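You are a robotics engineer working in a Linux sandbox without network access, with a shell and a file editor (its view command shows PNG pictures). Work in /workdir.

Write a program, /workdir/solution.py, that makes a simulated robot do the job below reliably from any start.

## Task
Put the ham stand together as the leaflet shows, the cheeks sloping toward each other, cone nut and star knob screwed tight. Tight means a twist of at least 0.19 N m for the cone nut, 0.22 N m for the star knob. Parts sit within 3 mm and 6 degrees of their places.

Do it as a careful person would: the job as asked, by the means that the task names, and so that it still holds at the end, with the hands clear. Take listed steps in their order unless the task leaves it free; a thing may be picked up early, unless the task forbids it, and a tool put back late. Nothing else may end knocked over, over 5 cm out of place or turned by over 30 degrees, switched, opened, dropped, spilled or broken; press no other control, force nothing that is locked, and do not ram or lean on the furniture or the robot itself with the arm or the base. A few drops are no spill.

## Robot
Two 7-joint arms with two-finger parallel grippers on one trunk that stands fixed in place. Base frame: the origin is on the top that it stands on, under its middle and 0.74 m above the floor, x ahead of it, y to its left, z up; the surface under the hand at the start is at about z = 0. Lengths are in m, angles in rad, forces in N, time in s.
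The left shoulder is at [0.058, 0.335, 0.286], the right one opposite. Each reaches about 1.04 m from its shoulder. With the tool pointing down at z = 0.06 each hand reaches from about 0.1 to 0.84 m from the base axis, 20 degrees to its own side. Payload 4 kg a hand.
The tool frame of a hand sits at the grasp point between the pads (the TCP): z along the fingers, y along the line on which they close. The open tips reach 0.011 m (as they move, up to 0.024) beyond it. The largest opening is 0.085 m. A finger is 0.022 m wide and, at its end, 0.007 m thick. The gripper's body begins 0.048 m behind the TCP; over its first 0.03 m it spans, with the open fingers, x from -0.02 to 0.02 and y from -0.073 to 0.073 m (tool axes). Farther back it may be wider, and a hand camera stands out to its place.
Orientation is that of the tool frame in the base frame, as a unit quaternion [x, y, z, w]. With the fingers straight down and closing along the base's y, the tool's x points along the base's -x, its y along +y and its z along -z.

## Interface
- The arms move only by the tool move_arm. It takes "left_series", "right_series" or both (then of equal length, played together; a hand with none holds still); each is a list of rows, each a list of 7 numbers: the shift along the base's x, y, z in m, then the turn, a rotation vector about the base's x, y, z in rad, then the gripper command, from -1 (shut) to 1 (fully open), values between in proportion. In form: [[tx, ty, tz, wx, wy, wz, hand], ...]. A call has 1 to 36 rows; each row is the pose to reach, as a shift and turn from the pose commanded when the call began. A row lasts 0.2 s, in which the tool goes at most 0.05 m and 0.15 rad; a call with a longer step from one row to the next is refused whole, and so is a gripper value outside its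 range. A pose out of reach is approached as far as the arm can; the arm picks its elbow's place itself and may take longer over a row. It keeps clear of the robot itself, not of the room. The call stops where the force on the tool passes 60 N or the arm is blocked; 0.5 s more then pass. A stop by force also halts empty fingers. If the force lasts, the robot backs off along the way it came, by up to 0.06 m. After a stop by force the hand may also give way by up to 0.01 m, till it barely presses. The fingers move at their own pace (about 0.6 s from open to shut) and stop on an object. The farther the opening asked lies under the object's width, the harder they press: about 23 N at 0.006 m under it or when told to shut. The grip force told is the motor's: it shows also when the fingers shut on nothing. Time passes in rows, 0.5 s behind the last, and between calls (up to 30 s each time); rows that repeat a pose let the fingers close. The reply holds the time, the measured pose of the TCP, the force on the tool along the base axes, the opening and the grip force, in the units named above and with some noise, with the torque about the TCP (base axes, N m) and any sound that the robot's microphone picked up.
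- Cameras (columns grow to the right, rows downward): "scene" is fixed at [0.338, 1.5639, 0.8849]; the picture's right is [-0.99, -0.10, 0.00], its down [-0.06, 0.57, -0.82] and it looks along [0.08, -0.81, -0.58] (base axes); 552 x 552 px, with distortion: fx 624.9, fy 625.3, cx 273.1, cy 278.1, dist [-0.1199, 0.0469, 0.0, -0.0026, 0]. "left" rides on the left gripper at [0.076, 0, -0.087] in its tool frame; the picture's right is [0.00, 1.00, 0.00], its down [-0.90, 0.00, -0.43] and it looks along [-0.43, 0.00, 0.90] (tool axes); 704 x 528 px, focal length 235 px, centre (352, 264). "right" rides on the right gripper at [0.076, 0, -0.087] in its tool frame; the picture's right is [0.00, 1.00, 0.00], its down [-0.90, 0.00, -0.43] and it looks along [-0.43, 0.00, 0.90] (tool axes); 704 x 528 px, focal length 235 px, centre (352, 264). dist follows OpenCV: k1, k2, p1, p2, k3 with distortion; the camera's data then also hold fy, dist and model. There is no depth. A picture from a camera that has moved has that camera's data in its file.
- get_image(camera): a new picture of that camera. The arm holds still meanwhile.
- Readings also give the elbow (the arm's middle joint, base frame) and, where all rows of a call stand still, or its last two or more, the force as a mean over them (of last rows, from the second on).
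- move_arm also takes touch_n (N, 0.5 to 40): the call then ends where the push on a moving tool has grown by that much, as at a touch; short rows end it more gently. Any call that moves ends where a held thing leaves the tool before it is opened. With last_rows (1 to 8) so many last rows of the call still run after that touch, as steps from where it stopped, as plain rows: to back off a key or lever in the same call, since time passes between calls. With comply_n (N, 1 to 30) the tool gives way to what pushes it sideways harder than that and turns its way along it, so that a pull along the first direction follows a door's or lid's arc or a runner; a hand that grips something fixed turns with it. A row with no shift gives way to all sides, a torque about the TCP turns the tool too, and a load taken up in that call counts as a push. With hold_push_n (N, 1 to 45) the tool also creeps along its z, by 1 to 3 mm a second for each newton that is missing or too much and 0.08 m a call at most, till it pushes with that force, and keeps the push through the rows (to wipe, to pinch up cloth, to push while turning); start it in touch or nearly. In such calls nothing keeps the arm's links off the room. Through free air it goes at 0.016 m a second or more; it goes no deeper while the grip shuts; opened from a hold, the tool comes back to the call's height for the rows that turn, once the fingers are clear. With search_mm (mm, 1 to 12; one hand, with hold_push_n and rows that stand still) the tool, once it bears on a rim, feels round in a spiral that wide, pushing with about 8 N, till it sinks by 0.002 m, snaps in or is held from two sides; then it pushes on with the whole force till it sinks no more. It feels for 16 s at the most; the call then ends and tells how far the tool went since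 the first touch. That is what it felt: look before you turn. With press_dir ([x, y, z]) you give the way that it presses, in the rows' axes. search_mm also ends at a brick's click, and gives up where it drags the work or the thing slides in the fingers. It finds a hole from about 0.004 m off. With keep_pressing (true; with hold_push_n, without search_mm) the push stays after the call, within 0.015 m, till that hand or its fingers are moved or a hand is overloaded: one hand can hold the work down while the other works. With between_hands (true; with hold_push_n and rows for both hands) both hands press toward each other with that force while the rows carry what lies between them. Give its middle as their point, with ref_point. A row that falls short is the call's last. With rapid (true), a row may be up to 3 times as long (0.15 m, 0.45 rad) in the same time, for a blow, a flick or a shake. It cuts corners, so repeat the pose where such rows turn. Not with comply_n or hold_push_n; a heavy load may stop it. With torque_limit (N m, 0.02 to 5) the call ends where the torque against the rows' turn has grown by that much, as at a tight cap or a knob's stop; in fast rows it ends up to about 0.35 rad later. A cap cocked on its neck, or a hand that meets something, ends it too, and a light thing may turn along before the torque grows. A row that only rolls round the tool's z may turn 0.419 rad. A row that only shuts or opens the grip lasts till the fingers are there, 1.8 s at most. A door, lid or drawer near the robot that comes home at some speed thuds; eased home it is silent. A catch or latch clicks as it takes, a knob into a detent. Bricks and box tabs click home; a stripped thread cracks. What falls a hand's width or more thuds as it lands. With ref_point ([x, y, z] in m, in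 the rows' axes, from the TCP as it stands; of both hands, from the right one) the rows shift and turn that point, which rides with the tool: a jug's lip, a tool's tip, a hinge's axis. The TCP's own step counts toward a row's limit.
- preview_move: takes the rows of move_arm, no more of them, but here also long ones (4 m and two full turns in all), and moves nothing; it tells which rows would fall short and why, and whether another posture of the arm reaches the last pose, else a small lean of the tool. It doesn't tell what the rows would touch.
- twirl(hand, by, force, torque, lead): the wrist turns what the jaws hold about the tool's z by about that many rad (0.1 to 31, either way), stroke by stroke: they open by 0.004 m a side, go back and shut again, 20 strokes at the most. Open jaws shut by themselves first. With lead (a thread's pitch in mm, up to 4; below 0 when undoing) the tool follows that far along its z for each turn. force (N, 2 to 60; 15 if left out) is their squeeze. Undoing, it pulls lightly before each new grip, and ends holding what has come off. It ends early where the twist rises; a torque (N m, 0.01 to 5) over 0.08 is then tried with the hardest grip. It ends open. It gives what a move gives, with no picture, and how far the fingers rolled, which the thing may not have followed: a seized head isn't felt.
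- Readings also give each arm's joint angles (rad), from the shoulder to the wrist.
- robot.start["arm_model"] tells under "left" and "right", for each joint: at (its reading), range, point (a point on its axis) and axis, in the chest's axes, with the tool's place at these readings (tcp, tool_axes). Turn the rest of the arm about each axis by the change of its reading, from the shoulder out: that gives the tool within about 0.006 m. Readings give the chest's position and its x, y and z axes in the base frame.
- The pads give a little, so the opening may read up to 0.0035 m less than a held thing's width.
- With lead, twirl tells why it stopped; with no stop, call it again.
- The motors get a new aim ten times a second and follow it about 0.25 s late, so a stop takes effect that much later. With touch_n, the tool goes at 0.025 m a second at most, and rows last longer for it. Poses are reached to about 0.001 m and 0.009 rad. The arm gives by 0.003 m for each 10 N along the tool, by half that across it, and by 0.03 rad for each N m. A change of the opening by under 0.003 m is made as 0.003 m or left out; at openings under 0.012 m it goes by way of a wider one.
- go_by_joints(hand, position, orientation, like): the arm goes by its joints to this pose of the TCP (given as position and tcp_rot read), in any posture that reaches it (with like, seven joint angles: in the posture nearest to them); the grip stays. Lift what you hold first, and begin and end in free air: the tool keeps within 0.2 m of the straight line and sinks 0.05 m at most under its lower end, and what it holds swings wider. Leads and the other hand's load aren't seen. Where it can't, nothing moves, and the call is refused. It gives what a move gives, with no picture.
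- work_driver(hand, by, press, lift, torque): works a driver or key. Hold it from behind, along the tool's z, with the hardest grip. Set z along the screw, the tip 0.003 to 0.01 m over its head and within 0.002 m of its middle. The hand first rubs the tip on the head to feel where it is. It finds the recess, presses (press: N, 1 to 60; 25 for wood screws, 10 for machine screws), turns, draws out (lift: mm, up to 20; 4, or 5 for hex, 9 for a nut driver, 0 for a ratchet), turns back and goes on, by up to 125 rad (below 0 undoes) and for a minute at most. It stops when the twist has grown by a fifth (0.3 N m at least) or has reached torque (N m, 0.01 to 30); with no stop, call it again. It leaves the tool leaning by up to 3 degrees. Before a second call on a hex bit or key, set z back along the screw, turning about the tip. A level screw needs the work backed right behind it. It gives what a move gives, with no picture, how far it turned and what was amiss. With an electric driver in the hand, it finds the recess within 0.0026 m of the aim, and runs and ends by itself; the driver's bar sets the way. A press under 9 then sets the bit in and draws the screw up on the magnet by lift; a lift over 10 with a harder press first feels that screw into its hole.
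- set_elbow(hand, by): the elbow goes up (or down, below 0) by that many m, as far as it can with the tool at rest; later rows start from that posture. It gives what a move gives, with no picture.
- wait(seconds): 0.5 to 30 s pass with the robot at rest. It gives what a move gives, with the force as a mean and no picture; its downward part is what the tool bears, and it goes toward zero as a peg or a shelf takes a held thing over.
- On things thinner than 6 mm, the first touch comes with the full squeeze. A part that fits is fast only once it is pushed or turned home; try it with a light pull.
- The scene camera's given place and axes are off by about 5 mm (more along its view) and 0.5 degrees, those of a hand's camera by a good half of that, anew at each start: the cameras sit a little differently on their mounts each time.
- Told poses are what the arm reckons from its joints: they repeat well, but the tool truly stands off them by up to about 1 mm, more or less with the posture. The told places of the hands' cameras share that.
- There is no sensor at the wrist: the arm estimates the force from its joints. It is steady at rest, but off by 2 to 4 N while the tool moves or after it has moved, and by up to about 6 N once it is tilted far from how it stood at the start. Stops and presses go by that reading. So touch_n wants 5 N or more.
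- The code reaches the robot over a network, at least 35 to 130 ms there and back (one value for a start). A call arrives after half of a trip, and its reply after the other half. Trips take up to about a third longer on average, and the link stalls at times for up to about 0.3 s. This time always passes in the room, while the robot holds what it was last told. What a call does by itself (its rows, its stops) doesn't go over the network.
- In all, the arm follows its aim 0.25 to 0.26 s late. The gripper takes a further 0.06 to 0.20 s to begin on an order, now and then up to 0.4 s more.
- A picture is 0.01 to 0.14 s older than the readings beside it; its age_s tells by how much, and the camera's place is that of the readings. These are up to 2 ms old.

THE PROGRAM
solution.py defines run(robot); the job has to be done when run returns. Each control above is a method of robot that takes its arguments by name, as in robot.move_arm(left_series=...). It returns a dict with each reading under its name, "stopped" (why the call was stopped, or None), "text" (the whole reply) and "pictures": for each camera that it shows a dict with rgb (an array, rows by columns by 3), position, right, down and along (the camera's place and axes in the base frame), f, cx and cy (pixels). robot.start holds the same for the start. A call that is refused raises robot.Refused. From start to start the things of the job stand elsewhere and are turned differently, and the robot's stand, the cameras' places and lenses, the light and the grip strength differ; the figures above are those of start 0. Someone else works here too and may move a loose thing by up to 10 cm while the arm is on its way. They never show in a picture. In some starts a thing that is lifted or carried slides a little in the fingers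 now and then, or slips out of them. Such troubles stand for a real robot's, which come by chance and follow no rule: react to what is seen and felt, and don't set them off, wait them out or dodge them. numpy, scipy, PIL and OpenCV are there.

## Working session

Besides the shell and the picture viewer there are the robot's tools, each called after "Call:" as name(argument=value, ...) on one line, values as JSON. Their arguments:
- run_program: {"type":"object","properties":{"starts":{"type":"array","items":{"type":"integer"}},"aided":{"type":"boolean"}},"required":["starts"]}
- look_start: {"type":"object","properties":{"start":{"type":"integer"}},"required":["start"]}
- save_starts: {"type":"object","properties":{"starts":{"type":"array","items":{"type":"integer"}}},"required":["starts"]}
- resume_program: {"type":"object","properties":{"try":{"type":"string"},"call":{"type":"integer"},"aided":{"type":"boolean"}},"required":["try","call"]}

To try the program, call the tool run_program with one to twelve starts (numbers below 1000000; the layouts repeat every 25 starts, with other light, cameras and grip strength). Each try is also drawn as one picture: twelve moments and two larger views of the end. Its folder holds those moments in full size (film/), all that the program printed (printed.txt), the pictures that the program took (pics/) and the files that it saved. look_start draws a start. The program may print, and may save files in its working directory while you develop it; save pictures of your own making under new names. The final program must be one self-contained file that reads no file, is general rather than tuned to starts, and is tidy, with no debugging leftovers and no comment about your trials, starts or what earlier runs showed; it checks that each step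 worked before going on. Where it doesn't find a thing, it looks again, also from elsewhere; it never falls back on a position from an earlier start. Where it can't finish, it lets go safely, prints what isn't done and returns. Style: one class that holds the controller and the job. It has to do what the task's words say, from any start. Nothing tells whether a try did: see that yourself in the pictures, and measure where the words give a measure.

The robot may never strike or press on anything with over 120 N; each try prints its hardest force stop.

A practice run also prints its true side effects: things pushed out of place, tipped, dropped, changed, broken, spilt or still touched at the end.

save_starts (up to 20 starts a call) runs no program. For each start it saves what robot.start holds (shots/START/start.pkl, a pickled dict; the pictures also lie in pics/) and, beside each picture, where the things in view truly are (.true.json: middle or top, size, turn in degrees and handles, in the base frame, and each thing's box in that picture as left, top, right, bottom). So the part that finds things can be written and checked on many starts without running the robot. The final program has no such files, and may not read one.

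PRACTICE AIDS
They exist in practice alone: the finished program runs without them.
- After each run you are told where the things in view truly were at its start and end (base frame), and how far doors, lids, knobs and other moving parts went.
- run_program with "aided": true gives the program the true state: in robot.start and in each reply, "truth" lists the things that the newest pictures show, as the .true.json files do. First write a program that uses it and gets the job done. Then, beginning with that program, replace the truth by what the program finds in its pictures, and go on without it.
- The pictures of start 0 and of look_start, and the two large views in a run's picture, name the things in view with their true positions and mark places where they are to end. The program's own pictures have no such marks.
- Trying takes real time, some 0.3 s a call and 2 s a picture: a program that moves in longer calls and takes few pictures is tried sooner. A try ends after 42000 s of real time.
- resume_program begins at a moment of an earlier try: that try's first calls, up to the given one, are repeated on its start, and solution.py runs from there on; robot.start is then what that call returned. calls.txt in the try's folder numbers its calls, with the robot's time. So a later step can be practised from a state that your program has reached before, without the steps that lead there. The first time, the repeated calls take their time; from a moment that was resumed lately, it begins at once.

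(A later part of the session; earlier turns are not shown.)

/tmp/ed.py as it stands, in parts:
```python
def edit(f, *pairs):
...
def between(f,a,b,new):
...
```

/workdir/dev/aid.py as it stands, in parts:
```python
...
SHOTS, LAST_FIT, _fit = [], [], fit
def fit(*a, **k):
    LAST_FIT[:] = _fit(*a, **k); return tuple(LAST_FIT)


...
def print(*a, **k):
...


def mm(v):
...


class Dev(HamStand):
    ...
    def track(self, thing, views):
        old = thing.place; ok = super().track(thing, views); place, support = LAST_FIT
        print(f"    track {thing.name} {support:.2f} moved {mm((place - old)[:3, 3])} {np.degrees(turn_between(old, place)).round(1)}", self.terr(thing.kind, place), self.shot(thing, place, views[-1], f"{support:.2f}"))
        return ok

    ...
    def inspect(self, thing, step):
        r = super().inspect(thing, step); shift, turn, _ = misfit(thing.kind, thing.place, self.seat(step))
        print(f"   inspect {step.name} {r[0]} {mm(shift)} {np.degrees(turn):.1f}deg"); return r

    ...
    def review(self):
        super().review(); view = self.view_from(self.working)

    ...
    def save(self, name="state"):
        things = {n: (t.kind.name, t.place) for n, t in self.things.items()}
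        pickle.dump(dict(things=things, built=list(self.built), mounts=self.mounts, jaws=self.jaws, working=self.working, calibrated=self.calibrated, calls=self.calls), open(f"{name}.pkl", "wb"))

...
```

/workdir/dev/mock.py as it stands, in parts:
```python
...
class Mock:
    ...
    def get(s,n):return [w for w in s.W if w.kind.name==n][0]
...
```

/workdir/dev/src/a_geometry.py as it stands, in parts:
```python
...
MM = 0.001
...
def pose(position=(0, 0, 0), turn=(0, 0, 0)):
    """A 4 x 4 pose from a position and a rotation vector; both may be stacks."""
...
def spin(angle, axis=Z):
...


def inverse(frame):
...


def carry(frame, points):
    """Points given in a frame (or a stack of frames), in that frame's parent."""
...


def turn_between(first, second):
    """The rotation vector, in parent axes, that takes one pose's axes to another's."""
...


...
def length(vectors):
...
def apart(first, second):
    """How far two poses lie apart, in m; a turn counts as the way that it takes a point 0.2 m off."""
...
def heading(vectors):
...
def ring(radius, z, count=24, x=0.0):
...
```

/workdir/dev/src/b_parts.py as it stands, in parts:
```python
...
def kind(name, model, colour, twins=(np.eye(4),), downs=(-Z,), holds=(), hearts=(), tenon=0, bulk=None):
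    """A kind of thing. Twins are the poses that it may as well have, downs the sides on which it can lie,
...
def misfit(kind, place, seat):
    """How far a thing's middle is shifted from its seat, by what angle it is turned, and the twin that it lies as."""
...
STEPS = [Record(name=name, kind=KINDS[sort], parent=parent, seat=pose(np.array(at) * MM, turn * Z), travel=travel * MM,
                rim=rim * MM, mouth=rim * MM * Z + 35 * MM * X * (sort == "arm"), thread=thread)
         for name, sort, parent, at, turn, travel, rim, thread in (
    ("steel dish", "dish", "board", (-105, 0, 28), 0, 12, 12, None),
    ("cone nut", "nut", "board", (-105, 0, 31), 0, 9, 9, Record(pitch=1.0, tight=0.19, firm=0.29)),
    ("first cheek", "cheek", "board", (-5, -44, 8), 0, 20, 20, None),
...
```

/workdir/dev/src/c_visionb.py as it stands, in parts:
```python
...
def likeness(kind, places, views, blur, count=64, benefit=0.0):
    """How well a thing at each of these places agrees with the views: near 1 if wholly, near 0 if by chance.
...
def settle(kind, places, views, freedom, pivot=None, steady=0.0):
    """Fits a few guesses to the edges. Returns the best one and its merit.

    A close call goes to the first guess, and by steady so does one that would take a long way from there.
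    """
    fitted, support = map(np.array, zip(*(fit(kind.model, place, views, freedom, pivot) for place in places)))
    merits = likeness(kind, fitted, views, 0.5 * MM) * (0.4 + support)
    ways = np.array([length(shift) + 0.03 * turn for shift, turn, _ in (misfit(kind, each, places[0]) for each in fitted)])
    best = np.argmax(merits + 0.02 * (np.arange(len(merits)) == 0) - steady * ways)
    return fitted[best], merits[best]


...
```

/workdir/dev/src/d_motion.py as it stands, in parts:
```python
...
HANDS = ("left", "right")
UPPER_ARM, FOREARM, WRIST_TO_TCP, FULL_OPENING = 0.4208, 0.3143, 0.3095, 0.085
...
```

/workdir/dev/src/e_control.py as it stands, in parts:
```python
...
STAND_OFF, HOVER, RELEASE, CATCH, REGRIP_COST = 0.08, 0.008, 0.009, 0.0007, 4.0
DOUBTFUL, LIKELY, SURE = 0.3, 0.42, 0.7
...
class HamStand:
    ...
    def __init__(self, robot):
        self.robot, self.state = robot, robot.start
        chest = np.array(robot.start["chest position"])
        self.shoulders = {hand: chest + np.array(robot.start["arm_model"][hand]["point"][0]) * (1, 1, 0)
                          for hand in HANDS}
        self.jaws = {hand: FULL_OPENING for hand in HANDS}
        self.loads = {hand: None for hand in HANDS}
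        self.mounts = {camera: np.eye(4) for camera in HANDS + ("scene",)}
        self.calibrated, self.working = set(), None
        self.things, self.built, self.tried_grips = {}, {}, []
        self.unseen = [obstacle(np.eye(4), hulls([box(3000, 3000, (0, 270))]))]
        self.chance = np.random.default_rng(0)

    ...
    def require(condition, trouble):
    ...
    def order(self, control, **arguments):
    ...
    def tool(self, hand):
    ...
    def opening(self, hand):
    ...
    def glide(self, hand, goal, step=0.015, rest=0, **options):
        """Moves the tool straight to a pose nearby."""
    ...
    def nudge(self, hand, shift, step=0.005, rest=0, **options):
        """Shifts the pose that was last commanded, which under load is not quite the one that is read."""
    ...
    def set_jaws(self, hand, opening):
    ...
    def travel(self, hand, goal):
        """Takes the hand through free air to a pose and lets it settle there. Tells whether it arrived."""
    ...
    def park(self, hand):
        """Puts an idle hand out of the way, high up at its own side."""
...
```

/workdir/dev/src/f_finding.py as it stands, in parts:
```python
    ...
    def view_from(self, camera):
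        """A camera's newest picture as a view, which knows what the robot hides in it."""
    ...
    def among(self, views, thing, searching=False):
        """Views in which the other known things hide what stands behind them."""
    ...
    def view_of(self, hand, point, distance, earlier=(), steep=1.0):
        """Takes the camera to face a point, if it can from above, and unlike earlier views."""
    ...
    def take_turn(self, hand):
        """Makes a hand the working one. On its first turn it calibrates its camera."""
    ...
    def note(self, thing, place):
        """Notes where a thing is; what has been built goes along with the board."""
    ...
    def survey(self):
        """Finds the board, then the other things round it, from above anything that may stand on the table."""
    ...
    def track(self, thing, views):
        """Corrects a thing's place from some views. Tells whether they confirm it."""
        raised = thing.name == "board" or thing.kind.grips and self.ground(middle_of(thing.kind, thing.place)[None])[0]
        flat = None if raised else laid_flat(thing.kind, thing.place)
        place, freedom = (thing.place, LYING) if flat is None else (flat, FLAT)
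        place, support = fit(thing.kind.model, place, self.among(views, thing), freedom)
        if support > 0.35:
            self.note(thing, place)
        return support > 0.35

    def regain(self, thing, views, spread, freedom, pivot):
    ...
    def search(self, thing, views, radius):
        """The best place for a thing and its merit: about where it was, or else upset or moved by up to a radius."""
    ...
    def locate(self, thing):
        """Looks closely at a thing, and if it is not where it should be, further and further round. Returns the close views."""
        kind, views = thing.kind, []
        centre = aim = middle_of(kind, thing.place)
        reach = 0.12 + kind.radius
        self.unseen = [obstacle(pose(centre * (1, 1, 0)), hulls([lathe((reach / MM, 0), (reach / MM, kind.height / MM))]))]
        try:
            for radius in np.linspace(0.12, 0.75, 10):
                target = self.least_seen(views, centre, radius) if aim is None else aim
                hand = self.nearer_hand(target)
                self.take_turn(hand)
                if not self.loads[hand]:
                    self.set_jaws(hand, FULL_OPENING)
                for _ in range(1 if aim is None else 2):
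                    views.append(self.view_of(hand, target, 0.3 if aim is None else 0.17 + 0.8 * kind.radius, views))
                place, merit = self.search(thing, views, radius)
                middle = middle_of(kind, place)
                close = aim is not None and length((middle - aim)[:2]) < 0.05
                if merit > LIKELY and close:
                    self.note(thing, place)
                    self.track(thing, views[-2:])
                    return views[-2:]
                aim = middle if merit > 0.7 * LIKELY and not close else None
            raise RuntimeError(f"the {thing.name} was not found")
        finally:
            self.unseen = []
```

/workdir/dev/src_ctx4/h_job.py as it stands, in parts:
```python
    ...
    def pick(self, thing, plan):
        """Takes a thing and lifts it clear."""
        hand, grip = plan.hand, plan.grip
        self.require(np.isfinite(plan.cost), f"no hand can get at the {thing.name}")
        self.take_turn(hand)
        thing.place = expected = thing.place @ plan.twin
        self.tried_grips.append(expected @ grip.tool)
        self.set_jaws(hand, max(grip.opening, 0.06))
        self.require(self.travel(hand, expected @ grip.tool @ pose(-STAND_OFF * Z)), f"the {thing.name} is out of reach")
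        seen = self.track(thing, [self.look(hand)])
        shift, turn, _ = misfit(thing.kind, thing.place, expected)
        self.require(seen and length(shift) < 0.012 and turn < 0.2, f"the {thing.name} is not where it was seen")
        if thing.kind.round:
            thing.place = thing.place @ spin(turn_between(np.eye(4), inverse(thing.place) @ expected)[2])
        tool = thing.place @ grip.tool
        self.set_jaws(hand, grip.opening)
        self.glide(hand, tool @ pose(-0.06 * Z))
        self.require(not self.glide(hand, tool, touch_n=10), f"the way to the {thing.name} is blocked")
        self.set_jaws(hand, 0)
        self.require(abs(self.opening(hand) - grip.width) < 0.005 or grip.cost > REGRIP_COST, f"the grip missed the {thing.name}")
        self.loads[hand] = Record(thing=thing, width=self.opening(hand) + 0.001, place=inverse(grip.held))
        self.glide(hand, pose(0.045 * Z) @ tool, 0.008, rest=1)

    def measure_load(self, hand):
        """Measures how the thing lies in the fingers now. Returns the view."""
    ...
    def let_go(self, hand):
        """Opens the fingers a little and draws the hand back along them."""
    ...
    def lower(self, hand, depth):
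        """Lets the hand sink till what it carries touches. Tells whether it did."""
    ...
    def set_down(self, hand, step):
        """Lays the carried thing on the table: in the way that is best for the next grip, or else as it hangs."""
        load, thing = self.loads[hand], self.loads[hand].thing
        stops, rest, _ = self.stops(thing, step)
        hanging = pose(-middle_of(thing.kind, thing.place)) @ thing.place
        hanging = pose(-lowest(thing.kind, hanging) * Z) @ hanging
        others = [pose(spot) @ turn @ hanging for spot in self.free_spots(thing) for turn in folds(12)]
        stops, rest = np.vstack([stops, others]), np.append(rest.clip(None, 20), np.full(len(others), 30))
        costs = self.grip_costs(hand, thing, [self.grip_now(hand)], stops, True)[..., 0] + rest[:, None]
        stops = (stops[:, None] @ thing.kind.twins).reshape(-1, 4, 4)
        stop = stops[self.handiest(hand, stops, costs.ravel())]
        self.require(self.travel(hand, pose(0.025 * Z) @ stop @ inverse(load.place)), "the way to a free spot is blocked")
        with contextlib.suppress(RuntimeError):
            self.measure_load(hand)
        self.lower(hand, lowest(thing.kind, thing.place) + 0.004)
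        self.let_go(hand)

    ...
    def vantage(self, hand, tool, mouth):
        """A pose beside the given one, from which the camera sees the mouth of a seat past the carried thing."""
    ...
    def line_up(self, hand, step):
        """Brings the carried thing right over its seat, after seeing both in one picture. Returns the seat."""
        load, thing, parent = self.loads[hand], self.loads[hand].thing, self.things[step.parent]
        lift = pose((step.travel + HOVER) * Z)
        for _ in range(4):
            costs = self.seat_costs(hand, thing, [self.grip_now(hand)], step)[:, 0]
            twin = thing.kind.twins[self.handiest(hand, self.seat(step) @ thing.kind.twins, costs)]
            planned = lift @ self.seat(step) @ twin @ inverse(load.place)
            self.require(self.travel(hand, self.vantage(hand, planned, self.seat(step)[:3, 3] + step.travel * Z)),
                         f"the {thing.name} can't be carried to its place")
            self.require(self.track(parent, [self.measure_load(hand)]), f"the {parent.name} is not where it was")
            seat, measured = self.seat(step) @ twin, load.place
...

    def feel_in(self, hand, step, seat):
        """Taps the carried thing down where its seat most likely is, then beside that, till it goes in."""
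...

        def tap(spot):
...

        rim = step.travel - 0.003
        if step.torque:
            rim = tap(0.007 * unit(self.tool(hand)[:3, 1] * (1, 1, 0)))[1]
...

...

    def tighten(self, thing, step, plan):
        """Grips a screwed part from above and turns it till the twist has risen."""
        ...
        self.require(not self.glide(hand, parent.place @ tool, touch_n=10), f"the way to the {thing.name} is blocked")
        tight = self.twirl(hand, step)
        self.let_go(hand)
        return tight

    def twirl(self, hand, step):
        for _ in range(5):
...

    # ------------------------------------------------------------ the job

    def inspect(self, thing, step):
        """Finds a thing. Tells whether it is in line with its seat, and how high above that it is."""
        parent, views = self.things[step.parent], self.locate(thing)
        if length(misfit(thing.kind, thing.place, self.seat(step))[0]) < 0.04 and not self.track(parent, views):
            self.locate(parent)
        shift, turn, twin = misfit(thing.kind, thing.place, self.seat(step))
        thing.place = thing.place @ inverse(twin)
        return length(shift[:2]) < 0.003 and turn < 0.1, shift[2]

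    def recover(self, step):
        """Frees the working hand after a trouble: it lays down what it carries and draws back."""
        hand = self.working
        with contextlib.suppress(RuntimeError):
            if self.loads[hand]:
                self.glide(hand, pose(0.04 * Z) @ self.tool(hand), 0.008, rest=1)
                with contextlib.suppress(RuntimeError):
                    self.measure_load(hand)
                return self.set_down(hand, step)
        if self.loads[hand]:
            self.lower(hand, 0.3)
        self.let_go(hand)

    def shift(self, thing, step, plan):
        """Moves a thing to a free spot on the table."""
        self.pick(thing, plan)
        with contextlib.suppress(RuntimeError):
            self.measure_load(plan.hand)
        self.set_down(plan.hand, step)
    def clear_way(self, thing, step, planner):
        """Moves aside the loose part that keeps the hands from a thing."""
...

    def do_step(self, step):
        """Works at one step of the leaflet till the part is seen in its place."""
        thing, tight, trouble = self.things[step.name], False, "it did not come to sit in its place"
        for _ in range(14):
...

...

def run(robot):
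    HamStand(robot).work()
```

```bash
cd /workdir/dev && python3 - <<'EOF'
from ed import *
edit('src/c_visionb.py','''    return fitted[best], merits[best]
''','''    idle_turn = kind.round * turn_between(np.eye(4), inverse(fitted[best]) @ places[0])[2]
    return fitted[best] @ spin(idle_turn), merits[best]
''')
edit('src/f_finding.py','''        place, support = fit(thing.kind.model, place, self.among(views, thing), freedom)
        if support > 0.35:
            self.note(thing, place)
        return support > 0.35
''','''        views, found = self.among(views, thing), []
        for shift in MM * np.vstack([(0, 0, 0), ring(3.5, 0, 5), ring(7, 0, 7)]):
            fitted, support = fit(thing.kind.model, pose(shift) @ place, views, freedom)
            found.append((support - 10 * length((fitted - place)[:3, 3]), fitted))
            if found[-1][0] > 0.62:
                break
        support, place = max(found, key=lambda each: each[0])
        if support > 0.35:
            self.note(thing, place)
        return support > 0.35
''',
'raise RuntimeError(f"the {thing.name} was not found")','raise LookupError(f"the {thing.name} was not found")')
edit('src/e_control.py','''        self.calibrated, self.working = set(), None
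''','''        self.calibrated, self.working, self.screwed = set(), None, {}
''')
edit('src/h_job.py',
'''        if thing.kind.round:
            thing.place = thing.place @ spin(turn_between(np.eye(4), inverse(thing.place) @ expected)[2])
''','',
'''        self.require(self.travel(hand, pose(0.025 * Z) @ stop @ inverse(load.place)), "the way to a free spot is blocked")
        with contextlib.suppress(RuntimeError):
            self.measure_load(hand)
''','''        hover = pose(0.025 * Z) @ stop
        self.require(self.travel(hand, hover @ inverse(load.place)), "the way to a free spot is blocked")
        with contextlib.suppress(RuntimeError):
            self.measure_load(hand)
        if apart(thing.place, hover) > 0.005:
            self.travel(hand, hover @ inverse(load.place))
''',
'self.vantage(hand, planned, self.seat(step)[:3, 3] + step.travel * Z)','self.vantage(hand, planned, carry(self.seat(step), step.mouth[None]))',
'''            if thing.kind.round:
                seat = seat @ spin(turn_between(seat, planned @ measured)[2])
''','')
between('src/h_job.py','    def feel_in(','    def tighten(','''    def tap(self, hand, seat, spot):
        """Lowers the carried thing till it touches, at a spot beside its seat. Returns where it came to rest."""
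        load = self.loads[hand]
        height = (load.thing.place - seat)[2, 3]
        self.glide(hand, pose(spot + height * Z) @ seat @ inverse(load.place), rest=1)
        aside = (load.thing.place - seat)[:3, 3] * (1, 1, 0)
        self.lower(hand, height + 0.005)
        return aside, (load.thing.place - seat)[2, 3]

    def feel_in(self, hand, step, seat):
        """Taps the carried thing down where its seat most likely is, then beside that, till it goes in.

        The jaws centre a thing between them, so the doubt is greatest along their faces.
        """
        grid = MM * np.reshape(np.mgrid[-4:4:25j, -7:7:43j, 0:1], (3, -1)).T
        jaws = spin(heading(self.tool(hand)[:3, 1]))
        spots, belief = carry(jaws, grid), 1 / (1 + length(grid / (0.0013, 0.0019, 1)) ** 2) ** 2
        catches = np.exp(-(length(grid[:, None] - grid) / CATCH) ** 4)
        misses = []
        if step.thread:
            misses.append(self.tap(hand, seat, 0.007 * jaws[:3, 0])[1])
            self.nudge(hand, 0.005 * Z)
        for _ in range(24):
            aside, height = self.tap(hand, seat, spots[np.argmax(catches @ belief)])
            if height < (np.median(misses) - 0.0015 if step.thread else step.rim - 0.0045):
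                return
            misses.append(height)
            belief *= 1 - 0.9 * np.exp(-(length(spots - aside) / CATCH) ** 4)
            self.nudge(hand, 0.005 * Z)
        raise RuntimeError(f"the {self.loads[hand].thing.name} doesn't go in")

    def insert(self, hand, step):
        """Puts the carried thing into its seat, or a screwed one on to its thread, and lets go once it is seen there."""
        thing = self.loads[hand].thing
        seat = self.line_up(hand, step)
        self.feel_in(hand, step, seat)
        if not step.thread and (thing.place - seat)[2, 3] > 0.002:
            self.nudge(hand, -((thing.place - seat)[2, 3] + 0.004) * Z, 0.001, touch_n=12)
        with contextlib.suppress(RuntimeError):
            self.measure_load(hand)
        shift, turn = misfit(thing.kind, thing.place, seat)[:2]
        self.require(length(shift[:2]) < 0.008 and turn < 0.25 and shift[2] < step.rim + (0.003 if step.thread else -0.003),
                     f"the {thing.name} did not go in")
        self.let_go(hand)

''')
edit('src/h_job.py','''        tight = self.twirl(hand, step)
        self.let_go(hand)
        return tight
''','''        self.screwed[step.name] = False
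        self.screwed[step.name] = self.twirl(hand, step.thread)
        self.let_go(hand)
''')
between('src/h_job.py','    def twirl(','    # ------------------------------------------------------------ the job','''    def twirl(self, hand, thread):
        """Screws down what is between the fingers. Tells whether the twist rose well over what makes it tight.

        A rise counts once it is felt again, or once the fingers have rolled for more than the thread's length.
        """
        start, rolled, rises, least = self.tool(hand), 0.0, 0, thread.tight + 0.04
        for call in range(8):
            self.order("twirl", hand=hand, by=12, lead=thread.pitch, force=60 if rises else 20,
                       torque=thread.firm if call < 6 else least)
            self.jaws[hand] = self.opening(hand)
            slipped = re.search(r"at about ([\\d.]+) N m", self.state["text"])
            rises += "rose to the torque" in self.state["text"] or bool(slipped and float(slipped[1]) >= least)
            rolled += self.state["fingers rolled"]
            if rises + (rolled > 45) >= 2:
                return True
            self.nudge(hand, (start - self.tool(hand))[:3, 3] * (1, 1, 0))
        return False

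''')
between('src/h_job.py','    def inspect(','    def recover(','''    def inspect(self, thing, step):
        """Finds a thing. Tells whether it is in line with its seat, and whether it is down in that too."""
        parent, views = self.things[step.parent], self.locate(thing)
        if length(misfit(thing.kind, thing.place, self.seat(step))[0]) < 0.04 and not self.track(parent, views):
            self.locate(parent)
        shift, turn, twin = misfit(thing.kind, thing.place, self.seat(step))
        thing.place = thing.place @ inverse(twin)
        leeway = 2.5 if step.name in self.screwed else 1.5 if step.thread else 1
        in_line = length(shift[:2]) < 0.003 * leeway and turn < 0.1 * leeway and shift[2] < step.rim
        return in_line, in_line and shift[2] < 0.0027

    def review(self):
        """Looks over the work, and finds anew whatever is no longer where it was."""
        board = self.things["board"]
        self.set_jaws(self.working, FULL_OPENING)
        view = self.view_of(self.working, board.place[:3, 3], 0.42)

        def gone(thing):
            return likeness(thing.kind, thing.place[None], self.among([view], thing, True), 0.004, benefit=1) < DOUBTFUL

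        if gone(board):
            self.locate(board)
        for step in STEPS:
            if gone(self.things[step.name]) and not self.inspect(self.things[step.name], step)[1]:
                self.built.pop(step.name, None)

''')
between('src/h_job.py','    def do_step(','def run(robot)','''    def advance(self, step):
        """Looks how far a step has got, and does what comes next in it."""
        thing = self.things[step.name]
        in_line, down = self.inspect(thing, step)
        if down and (not step.thread or self.screwed.get(step.name)):
            thing.place, self.built[step.name] = self.seat(step), thing
            return self.review()
        on_thread = in_line and step.thread
        planner = self.plan_turning if on_thread else self.plan
        plan = planner(thing, step)
        if not np.isfinite(plan.cost):
            self.clear_way(thing, step, planner)
        elif on_thread:
            self.tighten(thing, step, plan)
        elif plan.direct:
            self.pick(thing, plan)
            self.measure_load(plan.hand)
            self.insert(plan.hand, step)
        else:
            self.shift(thing, step, plan)

    def assemble(self):
        """Works at the first step of the leaflet that is not done, till all are."""
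        troubles = (RuntimeError, LookupError, self.robot.Refused)
        tries = {step.name: 18 for step in STEPS}
        while step := next((step for step in STEPS if step.name not in self.built), None):
            self.require(tries[step.name] > 0, f"the {step.name} could not be put in its place")
            tries[step.name] -= 1
            try:
                self.advance(step)
            except troubles as trouble:
                print(f"{step.name}: {trouble}; trying again")
                tries[step.name] -= 6 * isinstance(trouble, LookupError)
                with contextlib.suppress(*troubles):
                    self.recover(step)
                    self.review()

    def work(self):
        try:
            self.survey()
            self.assemble()
        except (RuntimeError, self.robot.Refused) as trouble:
            print(f"Stopped: {trouble}")
        for hand in HANDS:
            with contextlib.suppress(RuntimeError, self.robot.Refused):
                self.park(hand)
        missing = [step.name for step in STEPS if step.name not in self.built]
        print("Not done: " + ", ".join(missing) if missing else "The ham stand is put together.")


''')
edit('src/h_job.py','''        self.take_turn(hand)
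        thing.place = expected''','''        self.take_turn(hand)
        self.screwed.pop(thing.name, None)
        thing.place = expected''')
edit('aid.py','''    def do_step(self, step):
        print("=====", step.name, "call", self.calls, "t", self.state["clock"]); self.save(step.name.replace(" ", "_")); super().do_step(step)
''','''    def advance(self, step):
        if step.name != getattr(self, "last_step", None): print("=====", step.name, "call", self.calls, "t", self.state["clock"])
        self.last_step = step.name; self.save(f"s{self.calls}"); super().advance(step)
''',
'{r[0]} {mm(shift)}','{r[0]} {r[1]} {mm(shift)}',
'''        super().review(); view = self.view_from(self.working)''','''        print("   review", self.calls); super().review()''',
'calibrated=self.calibrated, calls','calibrated=self.calibrated, screwed=self.screwed, calls',
'''        old = thing.place; ok = super().track(thing, views); place, support = LAST_FIT
''','''        old = thing.place; LAST_FIT.clear(); ok = super().track(thing, views); place, support = next((f for f in LAST_FIT if f[0] is thing.place), max(LAST_FIT, key=lambda f: f[1]))
''','{support:.2f} moved {mm((place - old)','{support:.2f}/{len(LAST_FIT)} moved {mm((place - old)',
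'LAST_FIT[:] = _fit(*a, **k); return tuple(LAST_FIT)','LAST_FIT.append(_fit(*a, **k)); del LAST_FIT[:-20]; return LAST_FIT[-1]')
edit('plantest.py','if step.torque:','if step.thread:')
EOF
grep -n "torque\|twirl" mock.py; (OMP_NUM_THREADS=1 python3 plantest.py $(seq 0 12) > /tmp/p1.txt 2>&1 & OMP_NUM_THREADS=1 python3 plantest.py $(seq 13 24) > /tmp/p2.txt 2>&1; wait); cat /tmp/p1.txt /tmp/p2.txt
```

```text
58:                    h=(st.travel-.003 if st.torque else 0) if d<.0008 else st.travel
97:    def twirl(s,hand,by,lead,**a):
100:        return s.reply(None,'stopped: the twist at the wrist rose to the torque asked for' if d==left else '')
0 dish:l2/50 nut:l7/0>l2/45~l0.5/0 cheek:l1/30 cheek:l0/15 post:r1/15 arm:l7/0>l1/15 knob:l1/15~r4.4/5 hoof:l3/15 7s
1 dish:r3/38 nut:r5/30>r0/0~r0.5/0 cheek:r0/0 cheek:r0/0 post:r0/15 arm:r1/0 knob:l2/30~r0.8/0 hoof:r3/15 6s
2 dish:r2/38 nut:r8/15>r2/45~r0.5/0 cheek:r2/30 cheek:r0/0 post:r0/0 arm:r1/0 knob:? hoof:l1/0 5s
3 dish:r2/38 nut:r5/38~r0.5/0 cheek:r2/30 cheek:r6/15>r0/0 post:r0/0 arm:r0/0 knob:r0/0~r0.0/0 hoof:r1/0 5s
4 dish:r2/50 nut:r7/0>r2/45~r0.5/0 cheek:r0/0 cheek:r0/15 post:r0/0 arm:r0/0 knob:r2/30~r0.0/0 hoof:r3/15 7s
5 dish:r2/50 nut:r2/45~r0.5/0 cheek:r0/0 cheek:r0/0 post:r0/0 arm:r0/0 knob:r0/15~r0.0/0 hoof:r3/0 0s
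6 dish:r2/50 nut:r7/0>r2/45~r0.5/0 cheek:r2/15 cheek:r1/15 post:r1/30 arm:r1/0 knob:r0/0~r0.0/0 hoof:r2/0 7s
7 dish:r2/50 nut:FAIL~r0.5/0 cheek:r1/30 cheek:r0/0 post:r0/0 arm:r0/0 knob:r0/0~r0.0/0 hoof:r2/0 3s
8 dish:r2/50 nut:r7/0>r3/45~r0.5/0 cheek:r1/30 cheek:r0/0 post:r0/0 arm:r0/0 knob:r0/0~r0.0/0 hoof:r3/15 6s
9 dish:r2/38 nut:l4/45~r0.5/0 cheek:r3/30 cheek:r0/0 post:r0/15 arm:l6/0>r1/15 knob:r0/15~r1.2/0 hoof:r1/0 2s
10 dish:r2/50 nut:r7/30>r2/45~r0.5/0 cheek:r0/0 cheek:r0/0 post:r5/30 arm:r0/0 knob:r0/0~r0.0/0 hoof:r2/0 9s
11 dish:r2/38 nut:r2/45~r5.9/7 cheek:r0/15 cheek:r2/30 post:r1/30 arm:r1/0 knob:r0/0~r0.0/0 hoof:r3/15 0s
12 dish:r2/50 nut:r5/30>r0/0~r0.5/0 cheek:r1/30 cheek:r0/0 post:r0/0 arm:r0/0 knob:r0/0~r0.2/0 hoof:r2/0 6s
13 dish:r2/38 nut:r7/15>r2/45~r0.5/0 cheek:r1/30 cheek:r0/0 post:r0/0 arm:r0/0 knob:r0/0~r0.0/0 hoof:r3/15 6s
14 dish:r2/50 nut:r6/30>r0/0~r0.5/0 cheek:r3/30 cheek:r3/30 post:r0/15 arm:r0/0 knob:r0/15~r0.2/0 hoof:r4/15 5s
15 dish:r2/38 nut:r8/15>r2/45~r0.5/0 cheek:r18/57>r0/0 cheek:r14/43>r4/45>r0/0 post:r0/15 arm:r0/0 knob:r0/0~r0.0/0 hoof:r2/0 14s
16 dish:r2/50 nut:r8/15>r3/45~r0.5/0 cheek:r0/0 cheek:r0/15 post:r1/30 arm:r2/0 knob:r0/15~r0.1/0 hoof:r1/0 5s
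17 dish:r2/50 nut:r7/0>r2/45~r0.5/0 cheek:r0/0 cheek:r0/0 post:r0/15 arm:r1/0 knob:r0/0~r0.0/0 hoof:r2/15 6s
18 dish:r2/50 nut:r8/0>r2/45~r0.5/0 cheek:r0/0 cheek:r0/0 post:r0/15 arm:r0/0 knob:r0/0~r0.0/0 hoof:r2/0 6s
19 dish:r2/50 nut:r6/38>r1/0~r1.1/0 cheek:r0/0 cheek:r1/15 post:r0/0 arm:r2/0 knob:r0/0~r0.0/0 hoof:r2/15 7s
20 dish:r2/50 nut:r7/45>r2/45~r0.5/0 cheek:r0/0 cheek:r0/0 post:r0/30 arm:r0/0 knob:r0/15~r0.0/0 hoof:r3/15 7s
21 dish:r2/50 nut:r7/0>r2/45~r0.5/0 cheek:r0/0 cheek:r0/30 post:r1/15 arm:r1/0 knob:r0/15~r1.9/0 hoof:r1/0 6s
22 dish:r2/50 nut:r10/30>r3/45~r0.5/0 cheek:r0/0 cheek:r2/30 post:r0/15 arm:r1/0 knob:r0/0~r0.0/0 hoof:r3/15 5s
23 dish:r2/50 nut:r7/0>r2/45~r0.5/0 cheek:r2/30 cheek:r0/0 post:r0/0 arm:r0/0 knob:r0/15~r0.2/0 hoof:r4/15 7s
24 dish:l2/50 nut:l7/0>l3/45~l0.5/0 cheek:l0/15 cheek:l1/0 post:r4/15 arm:l6/30 knob:r1/15~r5.3/7 hoof:r9/0>r4/30 11s
```

```bash
cd /workdir && ls && ls dev dev/src && wc -l dev/src/*.py && cat dev/build.sh
```

```text
dev
pics
runs
shots
solution.py
start0
v
dev:
aid.py
base.py
build.sh
col.py
det1.py
dims.py
dims2.py
e1.py
ed.py
final.py
fits.py
ih2.py
ih3.py
inhand.py
lay.py
lib.py
m1.py
m2.py
m3.py
m4.py
meas.py
mock.py
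mont.py
mount0L.pkl
mount4L.pkl
moved.py
plantest.py
rt.py
src
src_ctx4
stats.py
truth.py
x1.py
x2.py
x3.py

dev/src:
a_geometry.py
b_parts.py
c_vision.py
c_visionb.py
d_motion.py
e_control.py
f_finding.py
g_planning.py
h_job.py
  118 dev/src/a_geometry.py
  171 dev/src/b_parts.py
  156 dev/src/c_vision.py
  185 dev/src/c_visionb.py
  154 dev/src/d_motion.py
  201 dev/src/e_control.py
  246 dev/src/f_finding.py
  119 dev/src/g_planning.py
  299 dev/src/h_job.py
 1649 total
#!/bin/bash
# build.sh [extra dev files...] : concatenates the sources (and dev add-ons) into solution.py
cd /workdir; cat dev/src/*.py "$@" > solution.py; python3 -c "import ast;ast.parse(open('/workdir/solution.py').read())" && wc -l solution.py
```

```bash
cd /workdir && cat dev/src/a_geometry.py dev/src/b_parts.py
```

```text
import contextlib
import functools
import itertools
import re
from types import SimpleNamespace as Record

import cv2
import numpy as np
from scipy import ndimage
from scipy.spatial import ConvexHull
from scipy.spatial.transform import Rotation, Slerp

X, Y, Z = np.eye(3)
MM = 0.001


# ---------------------------------------------------------------- poses

def pose(position=(0, 0, 0), turn=(0, 0, 0)):
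    """A 4 x 4 pose from a position and a rotation vector; both may be stacks."""
    position, turn = np.broadcast_arrays(np.asarray(position, float), np.asarray(turn, float))
    result = np.zeros(position.shape[:-1] + (4, 4))
    axes = Rotation.from_rotvec(turn.reshape(-1, 3).copy()).as_matrix()
    result[..., :3, :3] = axes.reshape(position.shape + (3,))
    result[..., :3, 3] = position
    result[..., 3, 3] = 1
    return result


def spin(angle, axis=Z):
    return pose(turn=np.multiply.outer(angle, axis))


def inverse(frame):
    return np.linalg.inv(frame)


def carry(frame, points):
    """Points given in a frame (or a stack of frames), in that frame's parent."""
    return points @ np.swapaxes(frame[..., :3, :3], -1, -2) + frame[..., None, :3, 3]


def turn_between(first, second):
    """The rotation vector, in parent axes, that takes one pose's axes to another's."""
    return Rotation.from_matrix(second[..., :3, :3] @ np.swapaxes(first[..., :3, :3], -1, -2)).as_rotvec()


def dot(first, second):
    return np.einsum("...i,...i->...", first, second)


def length(vectors):
    return np.sqrt(dot(vectors, vectors))


def unit(vectors):
    return vectors / np.maximum(length(vectors), 1e-12)[..., None]


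def apart(first, second):
    """How far two poses lie apart, in m; a turn counts as the way that it takes a point 0.2 m off."""
    return np.maximum(length(first[..., :3, 3] - second[..., :3, 3]), 0.2 * length(turn_between(first, second)))


def heading(vectors):
    return np.arctan2(vectors[..., 1], vectors[..., 0])


# ---------------------------------------------------------------- shapes (sizes in mm)

def box(x, y, z):
    """The corners of a box; each side is a width about zero or a (low, high) pair."""
    sides = [side if np.ndim(side) else (-side / 2, side / 2) for side in (x, y, z)]
    return np.array(list(itertools.product(*sides)), float)


def ring(radius, z, count=24, x=0.0):
    angles = np.arange(count) * 2 * np.pi / count
    return np.column_stack([x + radius * np.cos(angles), radius * np.sin(angles), np.full(count, z)])


def lathe(*profile, count=24, x=0.0):
    return np.vstack([ring(radius, z, count, x) for radius, z in profile])


def ball(radius):
    return lathe(*[(radius * np.cos(tilt), radius * np.sin(tilt)) for tilt in (-1.2, -0.4, 0.4, 1.2)], count=8)


def window(x, y, z, wide, deep):
    return np.array([[x + i * wide / 2, y + j * deep / 2, z] for i, j in ((1, 1), (-1, 1), (-1, -1), (1, -1))])


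def hulls(solids):
    """Convex solids as their corners and the planes that bound them."""
    return Record(solids=[corners * MM for corners in solids],
                  planes=[np.unique(ConvexHull(corners * MM).equations.round(7), axis=0) for corners in solids])


def shape(solids, marks=()):
    """Convex solids, and closed outlines that run anticlockwise on their faces, with a table of their edges."""
    edges = []
    for index, corners in enumerate(solids):
        hull = ConvexHull(corners * MM)
        found = {}
        for facet, beside in enumerate(hull.neighbors):
            for corner, other in enumerate(beside):
                normals = hull.equations[[facet, other], :3]
                if normals[0] @ normals[1] < 0.9999:
                    found[tuple(sorted(np.delete(hull.simplices[facet], corner)))] = normals
        for ends, normals in sorted(found.items()):
            edges.append((hull.points[list(ends)], normals, normals[0] @ normals[1] < 0.77, index))
    for outline in marks:
        normal = unit(np.cross(outline[1] - outline[0], outline[2] - outline[1]))
        for ends in zip(outline * MM, np.roll(outline, -1, axis=0) * MM):
            edges.append((ends, (normal, normal), True, 0))
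    ends, normals, sharp, owner = map(np.array, zip(*edges))
    return Record(ends=ends, normals=normals, sharp=sharp, owner=owner, **vars(hulls(solids)))


# ---------------------------------------------------------------- the things (sizes in mm)

def fingertip(opening):
    """How far the fingertips reach beyond the TCP: they swing forward as the jaws close."""
    return 0.011 + 0.057 * (np.sqrt(1 - (opening / 0.114 - 0.103) ** 2) - 0.766)


def grips(point, closing, width, angles, depths, cost=0.0, ahead=-Z, play=18):
    """Grips in a part's frame: the tips pass a point by a depth, coming in at angles about the closing line."""
    found = []
    for angle, depth, side in itertools.product(angles, depths, (1, -1)):
        along = Rotation.from_rotvec(np.radians(angle) * closing).apply(ahead)
        tool = pose(np.array(point) * MM + along * (depth * MM - fingertip(width * MM)))
        tool[:3, :3] = np.column_stack([np.cross(side * closing, along), side * closing, along])
        found.append(Record(tool=tool, held=tool, width=width * MM, opening=(width + play) * MM,
                            cost=cost + abs(angle) / 60 + (depths[0] - depth) / 8))
    return found


def dish_grips():
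    """Pinches on the wall of the dish. One that is steeper than the wall lets the dish swing into line as it rises."""
    def pinch(point, lean, depth, play):
        axes = spin(np.radians(lean), Y)[:3, :3]
        return grips(point, axes[:, 0], 3.5, (0,), (depth,), ahead=-axes[:, 2], play=play)

    found = []
    for point, lean, play, overlap, cost in (((40.5, 0, 7.5), 25, 11.5, 11, 0), ((40, 0, 9.3), 38, 9, 9, 0.3),
                                             ((39.3, 0, 10.5), 50, 7, 7, 0.3)):
        for grip, held in zip(pinch(point, lean, 0, play), pinch((44.7, 0, 15), 50, overlap, play)):
            found.append(Record(**{**vars(grip), "held": held.tool, "cost": cost}))
    return found


def resting(model, down):
    """The pose of a model that lies on the origin with one of its directions pointing down."""
    frame = pose(turn=Rotation.align_vectors([-Z], [unit(np.array(down, float))])[0].as_rotvec())
    corners = carry(frame, np.vstack(model.solids))
    low, high = corners.min(axis=0), corners.max(axis=0)
    return pose((-(low[0] + high[0]) / 2, -(low[1] + high[1]) / 2, -low[2])) @ frame


def outline_points(model):
    """Points along a model's edges, thinned to about one in 8 mm."""
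    points = np.vstack([np.linspace(*ends, int(length(ends[1] - ends[0]) / 0.012) + 2) for ends in model.ends])
    return points[np.unique((points / 0.008).round(), axis=0, return_index=True)[1]]


def kind(name, model, colour, twins=(np.eye(4),), downs=(-Z,), holds=(), hearts=(), tenon=0, bulk=None):
    """A kind of thing. Twins are the poses that it may as well have, downs the sides on which it can lie,
    hearts the points at which it can be taken whichever way it lies."""
    corners = np.vstack(model.solids)
    middle = (corners.min(axis=0) + corners.max(axis=0)) / 2
    return Record(name=name, model=model, colour=colour, middle=middle, radius=length(corners - middle).max(),
                  twins=np.array(twins), round=len(twins) > 12, rests=np.array([resting(model, down) for down in downs]),
                  grips=holds, hearts=np.reshape(hearts, (-1, 3)) * MM, tenon=tenon * MM, bulk=bulk or model,
                  outline=outline_points(model), height=corners[:, 2].max())


def folds(count):
    return spin(np.arange(count) * 2 * np.pi / count)


def middle_of(kind, place):
    return carry(place, kind.middle[None])[0]


def lowest(kind, place):
    return carry(place, kind.outline)[..., 2].min(axis=-1)


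def righted(place, up, point):
    """A pose turned about a point by as little as it takes to bring a direction upright."""
    return pose(point, np.cross(up, Z)) @ pose(-point) @ place


def laid_flat(kind, place):
    """The nearest pose in which a thing lies on the table, or None if it is far from any."""
    ups = (kind.rests[:, None] @ inverse(kind.twins))[..., 2, :3].reshape(-1, 3)
    up = place[:3, :3] @ ups[np.argmax(ups @ place[2, :3])]
    if up[2] < (0.985 if kind.round else 0.995) or abs(lowest(kind, place)) > 0.006:
        return None
    place = righted(place, up, middle_of(kind, place))
    return pose(-lowest(kind, place) * Z) @ place


def misfit(kind, place, seat):
    """How far a thing's middle is shifted from its seat, by what angle it is turned, and the twin that it lies as."""
    turns = turn_between(np.eye(4), inverse(seat @ kind.twins) @ place)
    best = length(turns).argmin()
    return middle_of(kind, place) - middle_of(kind, seat), length(turns[best] * (1, 1, not kind.round)), kind.twins[best]


def hexagon(radius, z):
    angles = np.radians(np.add.outer(np.arange(6) * 60, (-4, 4))).ravel()
    return np.column_stack([radius * np.cos(angles), radius * np.sin(angles), np.full(12, z)])


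def fork():
    """The two bent prongs of the hoof rest, as short straight tubes."""
    bends = np.radians([0, 22.5, 45, 67.5, 90])
    stations = [(27 * np.sin(bend), 57.5 - 27 * np.cos(bend), bend) for bend in bends] + [(27, 78, np.pi / 2)]
    cuts = [carry(pose((0, y, z), (bend - np.pi / 2, 0, 0)), ring(4, 0, 10)) for y, z, bend in stations]
    return [np.vstack(pair) * (1, side, 1) for side in (1, -1) for pair in zip(cuts, cuts[1:])]


def dish_wall():
    """The sloping wall of the dish, as twelve convex pieces."""
    cut = np.array([(29, 0, 0), (46, 0, 13.7), (43.5, 0, 16.2), (28, 0, 3)])
    cuts = carry(spin(np.arange(13) * np.pi / 6), cut)
    return [np.vstack(pair) for pair in zip(cuts, cuts[1:])]


def prism(wide, profile):
    return np.array([(x, y, z) for x in (-wide / 2, wide / 2) for y, z in profile], float)


FAN = (0, 15, -15, 30, -30, 45, -45)
WIDE_FAN = FAN + (60, -60, 90, -90, 120, -120, 135, -135)

KINDS = {each.name: each for each in (
    kind("board", shape([box(350, 150, (4, 28)), lathe((3, 28), (3, 38.5), (2, 40), count=12, x=-105)],
                        [window(135, 0, 28, 24.5, 24.5), window(-5, 48, 28, 40.6, 12.5),
                         window(-5, -48, 28, 40.6, 12.5)]), "walnut"),
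    kind("leaflet", shape([prism(420, [(-96, 0), (-92, 0), (52, 265), (55, 264)])]), "paper",
         bulk=hulls([prism(420, [(-96, 0), (97, 0), (97, 20), (56, 266), (50, 266)])])),
    kind("block", shape([box(190, 80, (0, 26))], [window(-59, 0, 26, 26, 26)]), "blue"),
    kind("holder", shape([box(150, 60, (0, 26))], [window(x, 0, 26, 42, 14) for x in (-40, 40)]), "blue", folds(2)),
    kind("dish", shape([lathe((29, 0), (46, 13.7), (43.5, 16.2), count=32)], [ring(28, 3, 32), ring(3.2, 3, 12)]),
         "steel", folds(24), holds=dish_grips(), bulk=hulls([lathe((29, 0), (29, 3), count=12)] + dish_wall())),
    kind("nut", shape([lathe((13.2, 0), (13.2, 20), count=16), lathe((11.8, 20), (2.4, 40), count=16)],
                      [ring(3.5, 0, 12)[::-1]]), "brass", folds(24), (-Z, X),
         grips((0, 0, 13), Y, 26.5, (0, 20, 35, 45, 52, 135), (6,), play=14)
         + grips((0, 0, 12), Y, 26.5, (60, 75, 90, 105, 120), (8, 5), play=14)
         + grips((0, 0, 20), Z, 40, (0,), (6, 3), 1.5, -X, 12), [(0, 0, 11)]),
    kind("cheek", shape([prism(52, [(-16, 20), (16, 20), (16, 34), (-7, 78), (-16, 78)]), box(40, (-10, 2), (0.5, 20))]),
         "beech", downs=(-Z, -Y, (0, 44, 23), X, -X),
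         holds=grips((0, -4, 45), X, 52, WIDE_FAN, (15, 7))
         + grips((0, 0, 28), Y, 32, FAN + (60, -60, 90, -90), (5, 0), 0.7, play=14),
         hearts=[(0, -4, 45), (0, -9, 62)], tenon=20),
    kind("post", shape([box(36, 36, (22, 172)), box(24, 24, (0, 22)), box(18, 18, (172, 189)),
                        lathe((4, 189), (4, 200), count=12)]), "beech", folds(4), (-Z, X),
         grips((0, 0, 148), Y, 36, WIDE_FAN, (12, 8)) + grips((0, 0, 110), Y, 36, (60, 75, 90, -60, -75, -90), (12,), 0.3),
         [(0, 0, 70), (0, 0, 100), (0, 0, 130), (0, 0, 155)], 22),
    kind("arm", shape([box(106, 36, (0, 18))], [window(x, 0, z, size, size)[::way] for x, size in ((35, 18.6), (-35, 12.6))
                                                for z, way in ((18, 1), (0, -1))]),
         "beech", (np.eye(4), pose(18 * MM * Z, np.pi * X)), (-Z, Y),
         grips((15, 0, 9), Y, 36, FAN, (7, 4, 1.5)) + grips((35, 0, 9), Y, 36, FAN, (7, 4, 1.5), 0.3)
         + grips((-5, 0, 9), Z, 18, (0, 180), (10,), 1, Y), [(-25, 0, 9), (0, 0, 9), (25, 0, 9)]),
    kind("knob", shape([np.vstack([hexagon(21, 14), hexagon(21, 25), hexagon(18, 28)]), lathe((15, 0), (15, 14))]),
         "black", folds(24), (-Z, Z, Y, (0, 14, -6)),
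         grips((0, 0, 19), Y, 41, (0, 15, 30, 45, 60, 90, 120, 135, 150, 180), (12, 8), play=16), [(0, 0, 19)]),
    kind("hoof", shape([box(18, 22, (16, 28)), box(12, 12, (0, 16))] + fork()), "steel", folds(2), (-Z, (1, 0, 0.1)),
         grips((0, 0, 22), X, 18, FAN[:3], (4, 1.5)) + grips((0, 0, 66), Y, 62, WIDE_FAN, (18, 9, 2), 2.5),
         [(0, 0, 22), (0, 0, 32)], 16),
)}

# The steps of the leaflet: a part, its kind, what it goes on, its seat there, how far above that seat it has to pass,
# how high it rests where it misses its seat, and for a screwed part its thread.
STEPS = [Record(name=name, kind=KINDS[sort], parent=parent, seat=pose(np.array(at) * MM, turn * Z), travel=travel * MM,
                rim=rim * MM, mouth=rim * MM * Z + 35 * MM * X * (sort == "arm"), thread=thread)
         for name, sort, parent, at, turn, travel, rim, thread in (
    ("steel dish", "dish", "board", (-105, 0, 28), 0, 12, 12, None),
    ("cone nut", "nut", "board", (-105, 0, 31), 0, 9, 9, Record(pitch=1.0, tight=0.19, firm=0.29)),
    ("first cheek", "cheek", "board", (-5, -44, 8), 0, 20, 20, None),
    ("second cheek", "cheek", "board", (-5, 44, 8), np.pi, 20, 20, None),
    ("post", "post", "board", (135, 0, 6), 0, 22, 22, None),
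    ("arm", "arm", "post", (-35, 0, 172), 0, 28, 17, None),
    ("star knob", "knob", "arm", (35, 0, 18), 0, 10, 10, Record(pitch=1.25, tight=0.22, firm=0.5)),
    ("hoof rest", "hoof", "arm", (-35, 0, 2), 0, 16, 16, None))]
```

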